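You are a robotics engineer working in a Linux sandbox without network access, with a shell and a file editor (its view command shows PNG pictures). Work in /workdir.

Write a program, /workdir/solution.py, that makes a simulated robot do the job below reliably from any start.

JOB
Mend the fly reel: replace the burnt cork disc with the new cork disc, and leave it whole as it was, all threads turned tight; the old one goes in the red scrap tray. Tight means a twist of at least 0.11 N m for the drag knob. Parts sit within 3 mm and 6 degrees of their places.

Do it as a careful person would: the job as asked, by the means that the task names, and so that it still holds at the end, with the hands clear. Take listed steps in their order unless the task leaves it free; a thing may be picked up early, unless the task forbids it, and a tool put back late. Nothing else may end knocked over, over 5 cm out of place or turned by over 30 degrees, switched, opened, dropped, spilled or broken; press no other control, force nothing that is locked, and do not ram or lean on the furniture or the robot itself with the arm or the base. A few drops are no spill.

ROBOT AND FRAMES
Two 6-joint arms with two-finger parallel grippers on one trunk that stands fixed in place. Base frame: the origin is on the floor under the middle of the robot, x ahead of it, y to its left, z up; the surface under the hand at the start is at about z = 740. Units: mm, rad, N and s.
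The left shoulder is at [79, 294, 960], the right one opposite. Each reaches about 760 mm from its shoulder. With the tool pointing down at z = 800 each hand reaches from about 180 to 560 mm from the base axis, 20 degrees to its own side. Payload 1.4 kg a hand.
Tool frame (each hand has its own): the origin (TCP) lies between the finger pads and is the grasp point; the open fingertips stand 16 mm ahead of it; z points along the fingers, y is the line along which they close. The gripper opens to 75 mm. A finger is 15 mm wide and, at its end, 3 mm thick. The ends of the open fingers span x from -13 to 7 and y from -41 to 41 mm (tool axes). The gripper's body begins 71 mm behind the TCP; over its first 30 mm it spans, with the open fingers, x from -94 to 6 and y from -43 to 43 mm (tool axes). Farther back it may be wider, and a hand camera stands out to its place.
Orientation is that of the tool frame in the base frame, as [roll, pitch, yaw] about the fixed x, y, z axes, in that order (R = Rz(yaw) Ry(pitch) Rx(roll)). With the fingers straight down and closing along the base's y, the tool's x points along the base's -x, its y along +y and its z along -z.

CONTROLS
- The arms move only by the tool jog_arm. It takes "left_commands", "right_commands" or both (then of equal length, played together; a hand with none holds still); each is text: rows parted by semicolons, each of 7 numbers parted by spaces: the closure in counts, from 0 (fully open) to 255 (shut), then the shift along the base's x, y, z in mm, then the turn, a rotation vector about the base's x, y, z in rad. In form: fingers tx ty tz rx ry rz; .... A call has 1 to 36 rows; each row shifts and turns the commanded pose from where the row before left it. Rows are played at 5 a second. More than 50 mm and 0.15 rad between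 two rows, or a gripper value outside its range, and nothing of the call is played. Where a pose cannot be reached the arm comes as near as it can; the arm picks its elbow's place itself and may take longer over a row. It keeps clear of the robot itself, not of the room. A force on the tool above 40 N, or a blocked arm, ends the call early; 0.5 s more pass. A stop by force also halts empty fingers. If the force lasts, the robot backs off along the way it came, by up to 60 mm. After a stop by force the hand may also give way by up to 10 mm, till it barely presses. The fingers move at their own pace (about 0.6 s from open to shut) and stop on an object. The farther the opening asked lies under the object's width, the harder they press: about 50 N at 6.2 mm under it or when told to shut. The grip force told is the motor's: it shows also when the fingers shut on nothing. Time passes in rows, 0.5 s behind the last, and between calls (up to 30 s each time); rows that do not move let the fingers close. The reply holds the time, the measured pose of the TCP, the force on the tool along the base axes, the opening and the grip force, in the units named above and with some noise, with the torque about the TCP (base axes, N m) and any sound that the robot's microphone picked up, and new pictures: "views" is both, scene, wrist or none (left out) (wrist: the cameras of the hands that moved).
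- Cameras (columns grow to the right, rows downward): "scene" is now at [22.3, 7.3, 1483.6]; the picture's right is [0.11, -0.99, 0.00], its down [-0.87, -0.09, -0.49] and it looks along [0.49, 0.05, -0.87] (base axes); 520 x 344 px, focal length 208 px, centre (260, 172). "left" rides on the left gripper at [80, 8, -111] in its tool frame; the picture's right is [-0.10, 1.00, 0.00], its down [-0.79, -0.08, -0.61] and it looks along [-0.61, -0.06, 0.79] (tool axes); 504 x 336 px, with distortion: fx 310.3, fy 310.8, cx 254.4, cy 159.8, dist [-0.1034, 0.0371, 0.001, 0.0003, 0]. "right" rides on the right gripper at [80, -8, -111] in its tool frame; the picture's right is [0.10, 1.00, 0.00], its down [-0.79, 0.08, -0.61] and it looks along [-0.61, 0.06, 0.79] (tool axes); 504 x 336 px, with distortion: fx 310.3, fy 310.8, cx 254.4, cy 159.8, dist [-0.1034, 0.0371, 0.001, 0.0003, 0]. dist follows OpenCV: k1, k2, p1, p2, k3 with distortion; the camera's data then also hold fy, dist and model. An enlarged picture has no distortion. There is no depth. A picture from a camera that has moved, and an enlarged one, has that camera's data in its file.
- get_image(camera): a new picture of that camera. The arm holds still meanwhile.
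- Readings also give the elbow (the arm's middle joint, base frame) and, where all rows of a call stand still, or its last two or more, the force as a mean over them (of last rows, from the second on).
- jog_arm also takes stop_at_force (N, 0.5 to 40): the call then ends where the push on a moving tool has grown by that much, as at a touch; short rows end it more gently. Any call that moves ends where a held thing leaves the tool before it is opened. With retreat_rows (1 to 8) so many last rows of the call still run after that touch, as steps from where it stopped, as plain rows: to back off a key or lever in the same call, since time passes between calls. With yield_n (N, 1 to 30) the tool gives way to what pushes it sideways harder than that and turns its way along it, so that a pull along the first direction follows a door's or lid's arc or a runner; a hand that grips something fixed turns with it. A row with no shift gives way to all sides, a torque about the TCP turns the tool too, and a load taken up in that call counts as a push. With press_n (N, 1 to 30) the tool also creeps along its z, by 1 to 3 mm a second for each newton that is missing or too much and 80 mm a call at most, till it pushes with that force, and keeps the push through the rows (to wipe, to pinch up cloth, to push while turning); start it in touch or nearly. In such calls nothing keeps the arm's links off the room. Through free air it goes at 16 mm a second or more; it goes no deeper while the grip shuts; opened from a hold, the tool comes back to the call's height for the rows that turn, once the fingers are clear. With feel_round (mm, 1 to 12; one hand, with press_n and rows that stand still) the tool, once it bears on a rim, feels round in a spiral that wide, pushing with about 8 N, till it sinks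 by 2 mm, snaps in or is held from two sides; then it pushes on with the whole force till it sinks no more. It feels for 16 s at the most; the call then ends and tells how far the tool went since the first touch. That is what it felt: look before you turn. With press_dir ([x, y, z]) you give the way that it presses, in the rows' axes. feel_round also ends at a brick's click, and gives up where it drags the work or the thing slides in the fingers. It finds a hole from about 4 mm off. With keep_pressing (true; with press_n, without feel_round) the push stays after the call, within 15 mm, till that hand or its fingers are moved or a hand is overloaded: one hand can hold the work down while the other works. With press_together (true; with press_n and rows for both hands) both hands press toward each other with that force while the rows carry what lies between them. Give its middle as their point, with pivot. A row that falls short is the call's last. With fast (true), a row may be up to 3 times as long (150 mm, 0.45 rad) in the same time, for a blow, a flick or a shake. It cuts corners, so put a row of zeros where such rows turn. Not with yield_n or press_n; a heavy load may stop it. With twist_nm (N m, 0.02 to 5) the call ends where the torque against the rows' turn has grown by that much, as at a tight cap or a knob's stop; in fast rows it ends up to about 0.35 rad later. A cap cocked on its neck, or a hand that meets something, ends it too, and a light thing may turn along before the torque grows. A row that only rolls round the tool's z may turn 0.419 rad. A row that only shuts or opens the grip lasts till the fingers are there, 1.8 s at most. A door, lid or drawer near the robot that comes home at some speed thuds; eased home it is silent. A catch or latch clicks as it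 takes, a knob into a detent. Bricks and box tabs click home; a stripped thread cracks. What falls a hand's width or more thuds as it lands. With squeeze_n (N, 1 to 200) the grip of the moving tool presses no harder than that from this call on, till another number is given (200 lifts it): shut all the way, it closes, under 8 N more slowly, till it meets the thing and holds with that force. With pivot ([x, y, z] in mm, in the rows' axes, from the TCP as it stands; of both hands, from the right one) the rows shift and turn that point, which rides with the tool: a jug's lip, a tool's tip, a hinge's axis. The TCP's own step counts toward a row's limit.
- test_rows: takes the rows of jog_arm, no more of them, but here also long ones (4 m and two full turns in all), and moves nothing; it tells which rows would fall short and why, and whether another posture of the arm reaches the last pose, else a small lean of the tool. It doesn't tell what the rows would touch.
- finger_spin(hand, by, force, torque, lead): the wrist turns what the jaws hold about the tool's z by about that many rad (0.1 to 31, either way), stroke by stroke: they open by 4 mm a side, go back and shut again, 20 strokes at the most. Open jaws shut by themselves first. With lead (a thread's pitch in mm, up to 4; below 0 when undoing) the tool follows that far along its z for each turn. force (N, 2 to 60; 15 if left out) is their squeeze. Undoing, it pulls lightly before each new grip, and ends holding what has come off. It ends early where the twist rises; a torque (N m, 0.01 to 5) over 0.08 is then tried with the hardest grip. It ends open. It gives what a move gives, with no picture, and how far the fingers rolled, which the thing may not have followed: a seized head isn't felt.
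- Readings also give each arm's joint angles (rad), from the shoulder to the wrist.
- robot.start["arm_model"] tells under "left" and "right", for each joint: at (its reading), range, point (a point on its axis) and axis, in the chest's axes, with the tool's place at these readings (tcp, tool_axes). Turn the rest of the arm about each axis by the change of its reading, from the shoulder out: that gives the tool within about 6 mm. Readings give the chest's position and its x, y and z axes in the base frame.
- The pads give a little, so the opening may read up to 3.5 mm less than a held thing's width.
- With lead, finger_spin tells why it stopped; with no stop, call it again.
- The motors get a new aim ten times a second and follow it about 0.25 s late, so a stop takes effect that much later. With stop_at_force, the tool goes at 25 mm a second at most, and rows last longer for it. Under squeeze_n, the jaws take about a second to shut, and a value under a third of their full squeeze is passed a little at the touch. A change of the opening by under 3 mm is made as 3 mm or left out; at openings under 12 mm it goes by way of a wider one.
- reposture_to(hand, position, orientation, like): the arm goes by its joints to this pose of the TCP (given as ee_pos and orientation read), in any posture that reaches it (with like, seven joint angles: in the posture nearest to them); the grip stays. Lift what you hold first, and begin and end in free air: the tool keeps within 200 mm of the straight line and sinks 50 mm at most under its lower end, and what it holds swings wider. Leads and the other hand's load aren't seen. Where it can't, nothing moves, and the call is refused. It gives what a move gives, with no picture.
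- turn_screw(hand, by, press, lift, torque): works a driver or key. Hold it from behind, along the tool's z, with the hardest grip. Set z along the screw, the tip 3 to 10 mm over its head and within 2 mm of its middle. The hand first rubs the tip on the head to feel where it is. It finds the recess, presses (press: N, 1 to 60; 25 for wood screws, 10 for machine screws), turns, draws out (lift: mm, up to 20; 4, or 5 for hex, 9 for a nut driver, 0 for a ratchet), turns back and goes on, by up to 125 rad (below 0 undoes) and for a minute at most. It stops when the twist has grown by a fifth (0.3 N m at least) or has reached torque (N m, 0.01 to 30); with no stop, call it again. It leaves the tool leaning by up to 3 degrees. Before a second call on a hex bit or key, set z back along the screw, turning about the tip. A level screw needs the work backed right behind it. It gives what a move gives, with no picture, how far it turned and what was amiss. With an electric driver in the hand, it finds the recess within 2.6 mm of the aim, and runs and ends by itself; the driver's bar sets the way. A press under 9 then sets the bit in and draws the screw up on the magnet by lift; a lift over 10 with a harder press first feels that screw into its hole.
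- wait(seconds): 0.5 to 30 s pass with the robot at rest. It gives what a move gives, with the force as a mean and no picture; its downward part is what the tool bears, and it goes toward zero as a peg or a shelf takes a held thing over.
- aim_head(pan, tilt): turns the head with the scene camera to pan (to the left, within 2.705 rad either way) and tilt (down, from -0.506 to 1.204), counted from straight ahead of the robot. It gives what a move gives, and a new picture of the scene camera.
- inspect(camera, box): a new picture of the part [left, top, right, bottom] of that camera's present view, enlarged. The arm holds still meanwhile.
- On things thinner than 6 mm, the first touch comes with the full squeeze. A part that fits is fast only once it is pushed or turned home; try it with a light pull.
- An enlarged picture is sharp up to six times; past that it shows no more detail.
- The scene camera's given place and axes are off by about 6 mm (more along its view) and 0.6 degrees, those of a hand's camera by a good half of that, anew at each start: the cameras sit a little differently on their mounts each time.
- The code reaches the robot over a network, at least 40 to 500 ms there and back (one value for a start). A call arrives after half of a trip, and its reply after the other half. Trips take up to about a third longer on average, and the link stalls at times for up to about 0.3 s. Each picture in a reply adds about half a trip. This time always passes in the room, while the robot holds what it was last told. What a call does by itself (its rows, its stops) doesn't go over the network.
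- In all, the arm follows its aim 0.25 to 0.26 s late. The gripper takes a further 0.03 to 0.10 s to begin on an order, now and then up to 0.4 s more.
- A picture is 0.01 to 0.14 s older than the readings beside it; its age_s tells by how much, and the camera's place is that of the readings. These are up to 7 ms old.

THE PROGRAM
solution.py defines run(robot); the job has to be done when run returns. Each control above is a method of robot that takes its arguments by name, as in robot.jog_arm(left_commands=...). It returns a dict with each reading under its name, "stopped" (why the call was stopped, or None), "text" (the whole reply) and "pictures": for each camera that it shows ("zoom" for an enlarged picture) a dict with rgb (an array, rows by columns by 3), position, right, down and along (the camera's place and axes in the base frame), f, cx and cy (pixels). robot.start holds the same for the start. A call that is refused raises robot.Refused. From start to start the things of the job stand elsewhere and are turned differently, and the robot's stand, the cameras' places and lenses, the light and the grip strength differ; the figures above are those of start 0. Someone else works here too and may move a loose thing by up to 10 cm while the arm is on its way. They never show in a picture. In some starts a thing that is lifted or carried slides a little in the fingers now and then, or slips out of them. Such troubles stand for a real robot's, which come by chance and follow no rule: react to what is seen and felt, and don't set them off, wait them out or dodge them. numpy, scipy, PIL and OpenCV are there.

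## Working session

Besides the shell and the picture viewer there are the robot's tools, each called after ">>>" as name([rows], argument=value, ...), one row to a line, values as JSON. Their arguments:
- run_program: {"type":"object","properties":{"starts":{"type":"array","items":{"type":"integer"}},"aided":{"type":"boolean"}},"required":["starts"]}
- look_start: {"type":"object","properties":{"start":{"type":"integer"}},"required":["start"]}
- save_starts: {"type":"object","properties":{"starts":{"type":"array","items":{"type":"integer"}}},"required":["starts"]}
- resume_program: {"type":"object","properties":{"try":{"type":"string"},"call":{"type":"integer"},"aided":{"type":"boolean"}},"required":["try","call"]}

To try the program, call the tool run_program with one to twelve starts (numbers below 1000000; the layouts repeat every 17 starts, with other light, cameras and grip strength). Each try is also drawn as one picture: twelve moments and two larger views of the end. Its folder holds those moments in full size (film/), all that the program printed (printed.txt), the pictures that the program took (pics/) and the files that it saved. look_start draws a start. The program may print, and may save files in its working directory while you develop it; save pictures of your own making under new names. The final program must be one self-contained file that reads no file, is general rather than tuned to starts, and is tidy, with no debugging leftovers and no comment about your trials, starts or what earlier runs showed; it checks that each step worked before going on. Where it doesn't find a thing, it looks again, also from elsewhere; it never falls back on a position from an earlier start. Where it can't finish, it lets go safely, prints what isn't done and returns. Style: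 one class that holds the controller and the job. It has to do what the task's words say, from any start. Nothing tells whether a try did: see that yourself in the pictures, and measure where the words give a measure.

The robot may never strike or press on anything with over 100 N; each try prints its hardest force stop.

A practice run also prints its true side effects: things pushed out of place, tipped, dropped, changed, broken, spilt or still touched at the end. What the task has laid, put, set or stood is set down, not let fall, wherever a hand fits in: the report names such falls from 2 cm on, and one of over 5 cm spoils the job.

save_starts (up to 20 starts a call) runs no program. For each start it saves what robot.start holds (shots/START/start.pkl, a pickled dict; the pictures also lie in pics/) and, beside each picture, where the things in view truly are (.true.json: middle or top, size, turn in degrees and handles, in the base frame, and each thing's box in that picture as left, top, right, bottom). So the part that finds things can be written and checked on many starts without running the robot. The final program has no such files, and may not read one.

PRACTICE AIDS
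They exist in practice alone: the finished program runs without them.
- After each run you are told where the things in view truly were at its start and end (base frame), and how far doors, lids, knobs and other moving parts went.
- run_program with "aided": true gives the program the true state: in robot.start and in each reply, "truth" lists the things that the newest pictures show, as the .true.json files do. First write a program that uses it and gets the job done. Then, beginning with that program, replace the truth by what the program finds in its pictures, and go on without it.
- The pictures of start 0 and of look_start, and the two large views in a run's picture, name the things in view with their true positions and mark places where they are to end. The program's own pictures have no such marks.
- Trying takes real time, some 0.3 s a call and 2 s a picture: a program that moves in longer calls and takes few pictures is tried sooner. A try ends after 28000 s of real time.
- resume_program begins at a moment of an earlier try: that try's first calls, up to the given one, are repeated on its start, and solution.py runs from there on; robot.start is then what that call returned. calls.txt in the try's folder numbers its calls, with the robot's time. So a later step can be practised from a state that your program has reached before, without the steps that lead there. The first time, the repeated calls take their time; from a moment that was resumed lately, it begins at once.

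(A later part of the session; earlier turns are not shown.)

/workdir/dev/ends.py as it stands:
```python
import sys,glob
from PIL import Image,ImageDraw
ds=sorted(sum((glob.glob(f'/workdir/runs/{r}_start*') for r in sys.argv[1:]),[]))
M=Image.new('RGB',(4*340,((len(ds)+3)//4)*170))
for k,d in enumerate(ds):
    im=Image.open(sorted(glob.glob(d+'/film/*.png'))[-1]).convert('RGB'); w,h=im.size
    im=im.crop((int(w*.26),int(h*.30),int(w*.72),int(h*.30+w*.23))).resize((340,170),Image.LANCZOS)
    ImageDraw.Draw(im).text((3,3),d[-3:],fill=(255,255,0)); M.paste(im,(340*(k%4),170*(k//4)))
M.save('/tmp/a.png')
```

>>> run_program(starts=[412,413,414,415,416,417,418,419,420,421,422,423])

```text
start 412: the program ran to its end; ended at 1227 s after 622 calls; force stops 0; side effects: none; picture: runs/043_start412/film.png
truly, at the start (base frame, mm): reel frame middle [349.0, 56.0, 769.0], turned -122.0 degrees; new cork disc middle [354.0, 342.0, 760.0], turned -102.0 degrees; reel spool middle [344.0, 60.0, 771.0], turned -122.0 degrees; drag knob middle [344.0, 60.0, 797.0], turned -122.0 degrees; red scrap tray top [416.0, -191.0, 744.0], turned 117.0 degrees; reel service board middle [406.0, 288.0, 750.0], turned -102.0 degrees; scrap tray middle [416.0, -191.0, 751.0], turned -63.0 degrees; leaflet middle [662.0, 95.0, 873.0], turned -96.0 degrees
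truly, at the end (base frame, mm): reel frame middle [343.0, 67.0, 769.0], turned -138.0 degrees; new cork disc middle [339.0, 71.0, 756.0], turned -169.0 degrees; reel spool middle [339.0, 72.0, 771.0], turned -138.0 degrees; drag knob middle [339.0, 72.0, 797.0], turned 178.0 degrees; burnt cork disc middle [413.0, -194.0, 748.0], turned -156.0 degrees; red scrap tray top [416.0, -192.0, 744.0], turned 117.0 degrees; reel service board middle [406.0, 288.0, 750.0], turned -102.0 degrees; scrap tray middle [416.0, -192.0, 751.0], turned -63.0 degrees
The knob is tight: it has taken a twist of 0.26 N m.

start 413: the program ran to its end; ended at 1318 s after 684 calls; force stops 0; side effects: none; picture: runs/043_start413/film.png
truly, at the start (base frame, mm): reel frame middle [450.0, -130.0, 769.0], turned -60.0 degrees; new cork disc middle [386.0, 196.0, 760.0], turned -93.0 degrees; reel spool middle [445.0, -133.0, 771.0], turned -60.0 degrees; drag knob middle [445.0, -133.0, 797.0], turned -60.0 degrees; red scrap tray top [446.0, -297.0, 744.0], turned 87.0 degrees; scrap tray middle [446.0, -297.0, 751.0], turned -93.0 degrees; reel service board middle [445.0, 151.0, 750.0], turned -93.0 degrees
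truly, at the end (base frame, mm): reel frame middle [450.0, -131.0, 769.0], turned -70.0 degrees; new cork disc middle [444.0, -133.0, 756.0], turned -131.0 degrees; reel spool middle [444.0, -133.0, 771.0], turned -71.0 degrees; drag knob middle [444.0, -133.0, 797.0], turned -104.0 degrees; burnt cork disc middle [446.0, -299.0, 748.0], turned -82.0 degrees; red scrap tray top [446.0, -298.0, 744.0], turned 87.0 degrees; scrap tray middle [446.0, -298.0, 751.0], turned -93.0 degrees
The knob is tight: it has taken a twist of 0.32 N m.

start 414: the program ran to its end; ended at 1347 s after 642 calls; force stops 0; side effects: none; picture: runs/043_start414/film.png
truly, at the start (base frame, mm): reel frame middle [385.0, 24.0, 769.0], turned -97.0 degrees; new cork disc middle [318.0, 286.0, 760.0], turned -85.0 degrees; reel spool middle [379.0, 25.0, 771.0], turned -97.0 degrees; drag knob middle [379.0, 25.0, 797.0], turned -97.0 degrees; red scrap tray top [432.0, -200.0, 744.0], turned 88.0 degrees; reel service board middle [383.0, 249.0, 750.0], turned -85.0 degrees; scrap tray middle [432.0, -200.0, 751.0], turned -92.0 degrees; leaflet middle [619.0, -8.0, 873.0], turned -92.0 degrees
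truly, at the end (base frame, mm): reel frame middle [379.0, 30.0, 769.0], turned -126.0 degrees; new cork disc middle [374.0, 33.0, 756.0], turned -144.0 degrees; reel spool middle [374.0, 33.0, 771.0], turned -125.0 degrees; drag knob middle [374.0, 33.0, 797.0], turned -154.0 degrees; burnt cork disc middle [432.0, -202.0, 748.0], turned -128.0 degrees; red scrap tray top [432.0, -200.0, 744.0], turned 88.0 degrees; reel service board middle [383.0, 250.0, 750.0], turned -85.0 degrees; scrap tray middle [432.0, -200.0, 751.0], turned -92.0 degrees
The knob is tight: it has taken a twist of 0.28 N m.

start 415: the program ran to its end; ended at 1429 s after 736 calls; force stops 0; side effects: none; picture: runs/043_start415/film.png
truly, at the start (base frame, mm): reel frame middle [438.0, -51.0, 769.0], turned -82.0 degrees; new cork disc middle [406.0, 234.0, 760.0], turned -70.0 degrees; reel spool middle [432.0, -52.0, 771.0], turned -82.0 degrees; drag knob middle [432.0, -52.0, 797.0], turned -82.0 degrees; red scrap tray top [458.0, -217.0, 744.0], turned 98.0 degrees; reel service board middle [479.0, 216.0, 750.0], turned -70.0 degrees; scrap tray middle [458.0, -217.0, 751.0], turned -82.0 degrees; leaflet middle [719.0, -53.0, 873.0], turned -90.0 degrees
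truly, at the end (base frame, mm): reel frame middle [430.0, -51.0, 769.0], turned -96.0 degrees; new cork disc middle [424.0, -50.0, 756.0], turned -121.0 degrees; reel spool middle [424.0, -51.0, 771.0], turned -96.0 degrees; drag knob middle [424.0, -50.0, 797.0], turned -126.0 degrees; burnt cork disc middle [457.0, -217.0, 748.0], turned -102.0 degrees; red scrap tray top [458.0, -215.0, 744.0], turned 98.0 degrees; scrap tray middle [458.0, -215.0, 751.0], turned -82.0 degrees; reel service board middle [479.0, 216.0, 750.0], turned -70.0 degrees
The knob is tight: it has taken a twist of 0.29 N m.

start 416: the program ran to its end; ended at 1323 s after 671 calls; force stops 0; side effects: none; picture: runs/043_start416/film.png
truly, at the start (base frame, mm): reel frame middle [443.0, 84.0, 769.0], turned -125.0 degrees; new cork disc middle [421.0, 332.0, 760.0], turned -84.0 degrees; reel spool middle [438.0, 87.0, 771.0], turned -125.0 degrees; drag knob middle [438.0, 87.0, 797.0], turned -125.0 degrees; red scrap tray top [514.0, -221.0, 744.0], turned 94.0 degrees; reel service board middle [487.0, 297.0, 750.0], turned -84.0 degrees; scrap tray middle [514.0, -221.0, 751.0], turned -86.0 degrees; leaflet middle [765.0, 132.0, 873.0], turned -84.0 degrees
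truly, at the end (base frame, mm): reel frame middle [441.0, 89.0, 769.0], turned -134.0 degrees; new cork disc middle [436.0, 93.0, 756.0], turned -128.0 degrees; reel spool middle [436.0, 94.0, 771.0], turned -134.0 degrees; drag knob middle [437.0, 94.0, 797.0], turned -173.0 degrees; burnt cork disc middle [513.0, -222.0, 748.0], turned -169.0 degrees; red scrap tray top [514.0, -221.0, 744.0], turned 94.0 degrees; reel service board middle [487.0, 296.0, 750.0], turned -84.0 degrees
The knob is tight: it has taken a twist of 0.28 N m.

start 417: the program ran to its end; ended at 1305 s after 655 calls; force stops 0; side effects: none; picture: runs/043_start417/film.png
truly, at the start (base frame, mm): reel frame middle [321.0, 7.0, 769.0], turned -74.0 degrees; new cork disc middle [358.0, 289.0, 760.0], turned -79.0 degrees; reel spool middle [315.0, 6.0, 771.0], turned -74.0 degrees; drag knob middle [315.0, 6.0, 797.0], turned -74.0 degrees; red scrap tray top [413.0, -186.0, 744.0], turned 115.0 degrees; reel service board middle [427.0, 260.0, 750.0], turned -79.0 degrees; scrap tray middle [413.0, -186.0, 751.0], turned -65.0 degrees; leaflet middle [666.0, 14.0, 873.0], turned -88.0 degrees
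truly, at the end (base frame, mm): reel frame middle [316.0, 0.0, 769.0], turned -88.0 degrees; new cork disc middle [310.0, -1.0, 756.0], turned -143.0 degrees; reel spool middle [310.0, 0.0, 771.0], turned -88.0 degrees; drag knob middle [310.0, 0.0, 797.0], turned -110.0 degrees; burnt cork disc middle [414.0, -191.0, 748.0], turned -104.0 degrees; red scrap tray top [414.0, -190.0, 744.0], turned 114.0 degrees; reel service board middle [427.0, 260.0, 750.0], turned -79.0 degrees; scrap tray middle [414.0, -190.0, 751.0], turned -66.0 degrees
The knob is tight: it has taken a twist of 0.21 N m.

start 418: the program ran to its end; ended at 1582 s after 720 calls; force stops 0; side effects: none; picture: runs/043_start418/film.png
truly, at the start (base frame, mm): reel frame middle [459.0, -54.0, 769.0], turned -109.0 degrees; new cork disc middle [361.0, 289.0, 760.0], turned -99.0 degrees; reel spool middle [453.0, -52.0, 771.0], turned -109.0 degrees; drag knob middle [453.0, -52.0, 797.0], turned -109.0 degrees; red scrap tray top [474.0, -254.0, 744.0], turned 117.0 degrees; reel service board middle [416.0, 238.0, 750.0], turned -99.0 degrees; scrap tray middle [474.0, -254.0, 751.0], turned -63.0 degrees; leaflet middle [661.0, -50.0, 873.0], turned -90.0 degrees
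truly, at the end (base frame, mm): reel frame middle [450.0, -58.0, 769.0], turned -122.0 degrees; new cork disc middle [444.0, -55.0, 756.0], turned -127.0 degrees; reel spool middle [444.0, -55.0, 771.0], turned -122.0 degrees; drag knob middle [445.0, -55.0, 797.0], turned 172.0 degrees; burnt cork disc middle [474.0, -257.0, 748.0], turned -133.0 degrees; red scrap tray top [474.0, -254.0, 744.0], turned 117.0 degrees; reel service board middle [416.0, 238.0, 750.0], turned -99.0 degrees; scrap tray middle [474.0, -254.0, 751.0], turned -63.0 degrees
The knob is tight: it has taken a twist of 0.29 N m.

start 419: the program ran to its end; ended at 1274 s after 665 calls; force stops 0; side effects: none; picture: runs/043_start419/film.png
truly, at the start (base frame, mm): reel frame middle [343.0, -14.0, 769.0], turned -116.0 degrees; new cork disc middle [355.0, 231.0, 760.0], turned -92.0 degrees; reel spool middle [338.0, -12.0, 771.0], turned -116.0 degrees; drag knob middle [338.0, -12.0, 797.0], turned -116.0 degrees; red scrap tray top [453.0, -364.0, 744.0], turned 59.0 degrees; scrap tray middle [453.0, -364.0, 751.0], turned -121.0 degrees; reel service board middle [415.0, 187.0, 750.0], turned -92.0 degrees; leaflet middle [671.0, -43.0, 873.0], turned -83.0 degrees
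truly, at the end (base frame, mm): reel frame middle [337.0, -18.0, 769.0], turned -130.0 degrees; new cork disc middle [332.0, -14.0, 756.0], turned -146.0 degrees; reel spool middle [332.0, -14.0, 771.0], turned -131.0 degrees; drag knob middle [332.0, -14.0, 797.0], turned -152.0 degrees; burnt cork disc middle [452.0, -366.0, 748.0], turned -175.0 degrees; red scrap tray top [453.0, -364.0, 744.0], turned 59.0 degrees; scrap tray middle [453.0, -364.0, 751.0], turned -121.0 degrees; reel service board middle [415.0, 187.0, 750.0], turned -92.0 degrees
Trying again because the burnt cork has slipped out of the fingers.
The knob is tight: it has taken a twist of 0.33 N m.

start 420: the program ran to its end; ended at 1285 s after 662 calls; force stops 0; side effects: none; picture: runs/043_start420/film.png
truly, at the start (base frame, mm): reel frame middle [383.0, -69.0, 769.0], turned -96.0 degrees; new cork disc middle [370.0, 172.0, 760.0], turned -101.0 degrees; reel spool middle [377.0, -69.0, 771.0], turned -96.0 degrees; drag knob middle [377.0, -69.0, 797.0], turned -96.0 degrees; red scrap tray top [482.0, -337.0, 744.0], turned 99.0 degrees; reel service board middle [423.0, 119.0, 750.0], turned -101.0 degrees; scrap tray middle [482.0, -337.0, 751.0], turned -81.0 degrees; leaflet middle [718.0, -108.0, 873.0], turned -92.0 degrees
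truly, at the end (base frame, mm): reel frame middle [373.0, -70.0, 769.0], turned -112.0 degrees; new cork disc middle [368.0, -68.0, 756.0], turned -145.0 degrees; reel spool middle [368.0, -68.0, 771.0], turned -112.0 degrees; drag knob middle [368.0, -68.0, 797.0], turned -137.0 degrees; burnt cork disc middle [481.0, -342.0, 748.0], turned -136.0 degrees; red scrap tray top [482.0, -340.0, 744.0], turned 99.0 degrees; scrap tray middle [482.0, -340.0, 751.0], turned -81.0 degrees
The knob is tight: it has taken a twist of 0.30 N m.

start 421: the program ran to its end; ended at 1251 s after 639 calls; force stops 0; side effects: none; picture: runs/043_start421/film.png
truly, at the start (base frame, mm): reel frame middle [417.0, -59.0, 769.0], turned -101.0 degrees; new cork disc middle [408.0, 263.0, 760.0], turned -90.0 degrees; reel spool middle [412.0, -58.0, 771.0], turned -101.0 degrees; drag knob middle [412.0, -58.0, 797.0], turned -101.0 degrees; red scrap tray top [506.0, -217.0, 744.0], turned 110.0 degrees; scrap tray middle [506.0, -217.0, 751.0], turned -70.0 degrees; reel service board middle [470.0, 220.0, 750.0], turned -90.0 degrees; leaflet middle [707.0, -62.0, 873.0], turned -88.0 degrees
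truly, at the end (base frame, mm): reel frame middle [409.0, -58.0, 769.0], turned -120.0 degrees; new cork disc middle [404.0, -55.0, 756.0], turned -146.0 degrees; reel spool middle [404.0, -55.0, 771.0], turned -121.0 degrees; drag knob middle [404.0, -55.0, 797.0], turned -158.0 degrees; burnt cork disc middle [507.0, -221.0, 748.0], turned -127.0 degrees; red scrap tray top [506.0, -221.0, 744.0], turned 109.0 degrees; reel service board middle [469.0, 221.0, 750.0], turned -91.0 degrees
The knob is tight: it has taken a twist of 0.22 N m.

start 422: the program ran to its end; ended at 1586 s after 644 calls; force stops 0; side effects: none; picture: runs/043_start422/film.png
truly, at the start (base frame, mm): reel frame middle [353.0, -81.0, 769.0], turned -43.0 degrees; new cork disc middle [347.0, 258.0, 760.0], turned -76.0 degrees; reel spool middle [349.0, -86.0, 771.0], turned -43.0 degrees; drag knob middle [349.0, -86.0, 797.0], turned -43.0 degrees; red scrap tray top [465.0, -281.0, 744.0], turned 88.0 degrees; scrap tray middle [465.0, -281.0, 751.0], turned -92.0 degrees; reel service board middle [418.0, 232.0, 750.0], turned -76.0 degrees; leaflet middle [666.0, -29.0, 873.0], turned -96.0 degrees
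truly, at the end (base frame, mm): reel frame middle [353.0, -85.0, 769.0], turned -56.0 degrees; new cork disc middle [348.0, -88.0, 756.0], turned -136.0 degrees; reel spool middle [348.0, -89.0, 771.0], turned -57.0 degrees; drag knob middle [348.0, -89.0, 797.0], turned -77.0 degrees; burnt cork disc middle [470.0, -281.0, 748.0], turned -74.0 degrees; red scrap tray top [465.0, -281.0, 744.0], turned 88.0 degrees; scrap tray middle [465.0, -281.0, 751.0], turned -92.0 degrees; reel service board middle [418.0, 233.0, 750.0], turned -76.0 degrees
The knob is tight: it has taken a twist of 0.38 N m.

start 423: the program ran to its end; ended at 1429 s after 644 calls; force stops 0; side effects: none; picture: runs/043_start423/film.png
truly, at the start (base frame, mm): reel frame middle [347.0, -108.0, 769.0], turned -97.0 degrees; new cork disc middle [399.0, 263.0, 760.0], turned -90.0 degrees; reel spool middle [341.0, -108.0, 771.0], turned -97.0 degrees; drag knob middle [341.0, -108.0, 797.0], turned -97.0 degrees; red scrap tray top [495.0, -320.0, 744.0], turned 54.0 degrees; scrap tray middle [495.0, -320.0, 751.0], turned -126.0 degrees; reel service board middle [461.0, 221.0, 750.0], turned -90.0 degrees
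truly, at the end (base frame, mm): reel frame middle [338.0, -109.0, 769.0], turned -104.0 degrees; new cork disc middle [332.0, -108.0, 756.0], turned -149.0 degrees; reel spool middle [332.0, -107.0, 771.0], turned -105.0 degrees; drag knob middle [332.0, -107.0, 797.0], turned -123.0 degrees; burnt cork disc middle [497.0, -326.0, 748.0], turned -132.0 degrees; red scrap tray top [495.0, -324.0, 744.0], turned 54.0 degrees; scrap tray middle [495.0, -324.0, 751.0], turned -126.0 degrees; reel service board middle [461.0, 221.0, 750.0], turned -90.0 degrees
The knob is tight: it has taken a twist of 0.25 N m.
```

```bash
cd /workdir && python3 dev/ends.py 043 && python3 -m py_compile solution.py && wc -l solution.py && grep -nE "truth|DEV|open\(|pickle|imwrite" solution.py; ls
```

```text
1503 solution.py
__pycache__
dev
mont.py
pics
runs
shots
solution.py
start0
```

View /tmp/a.png

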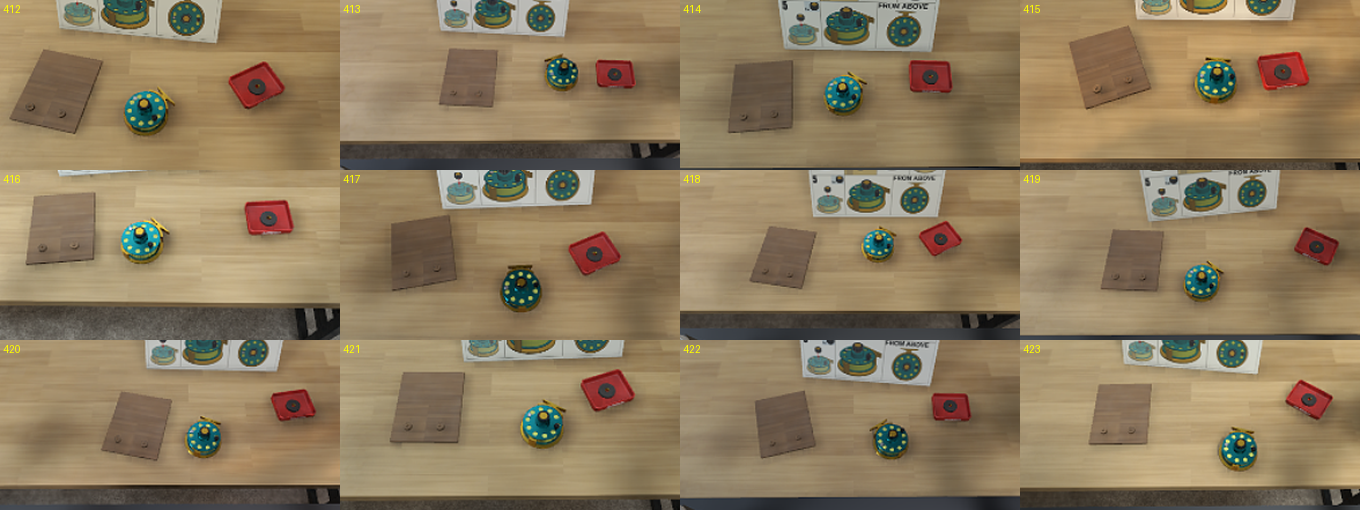

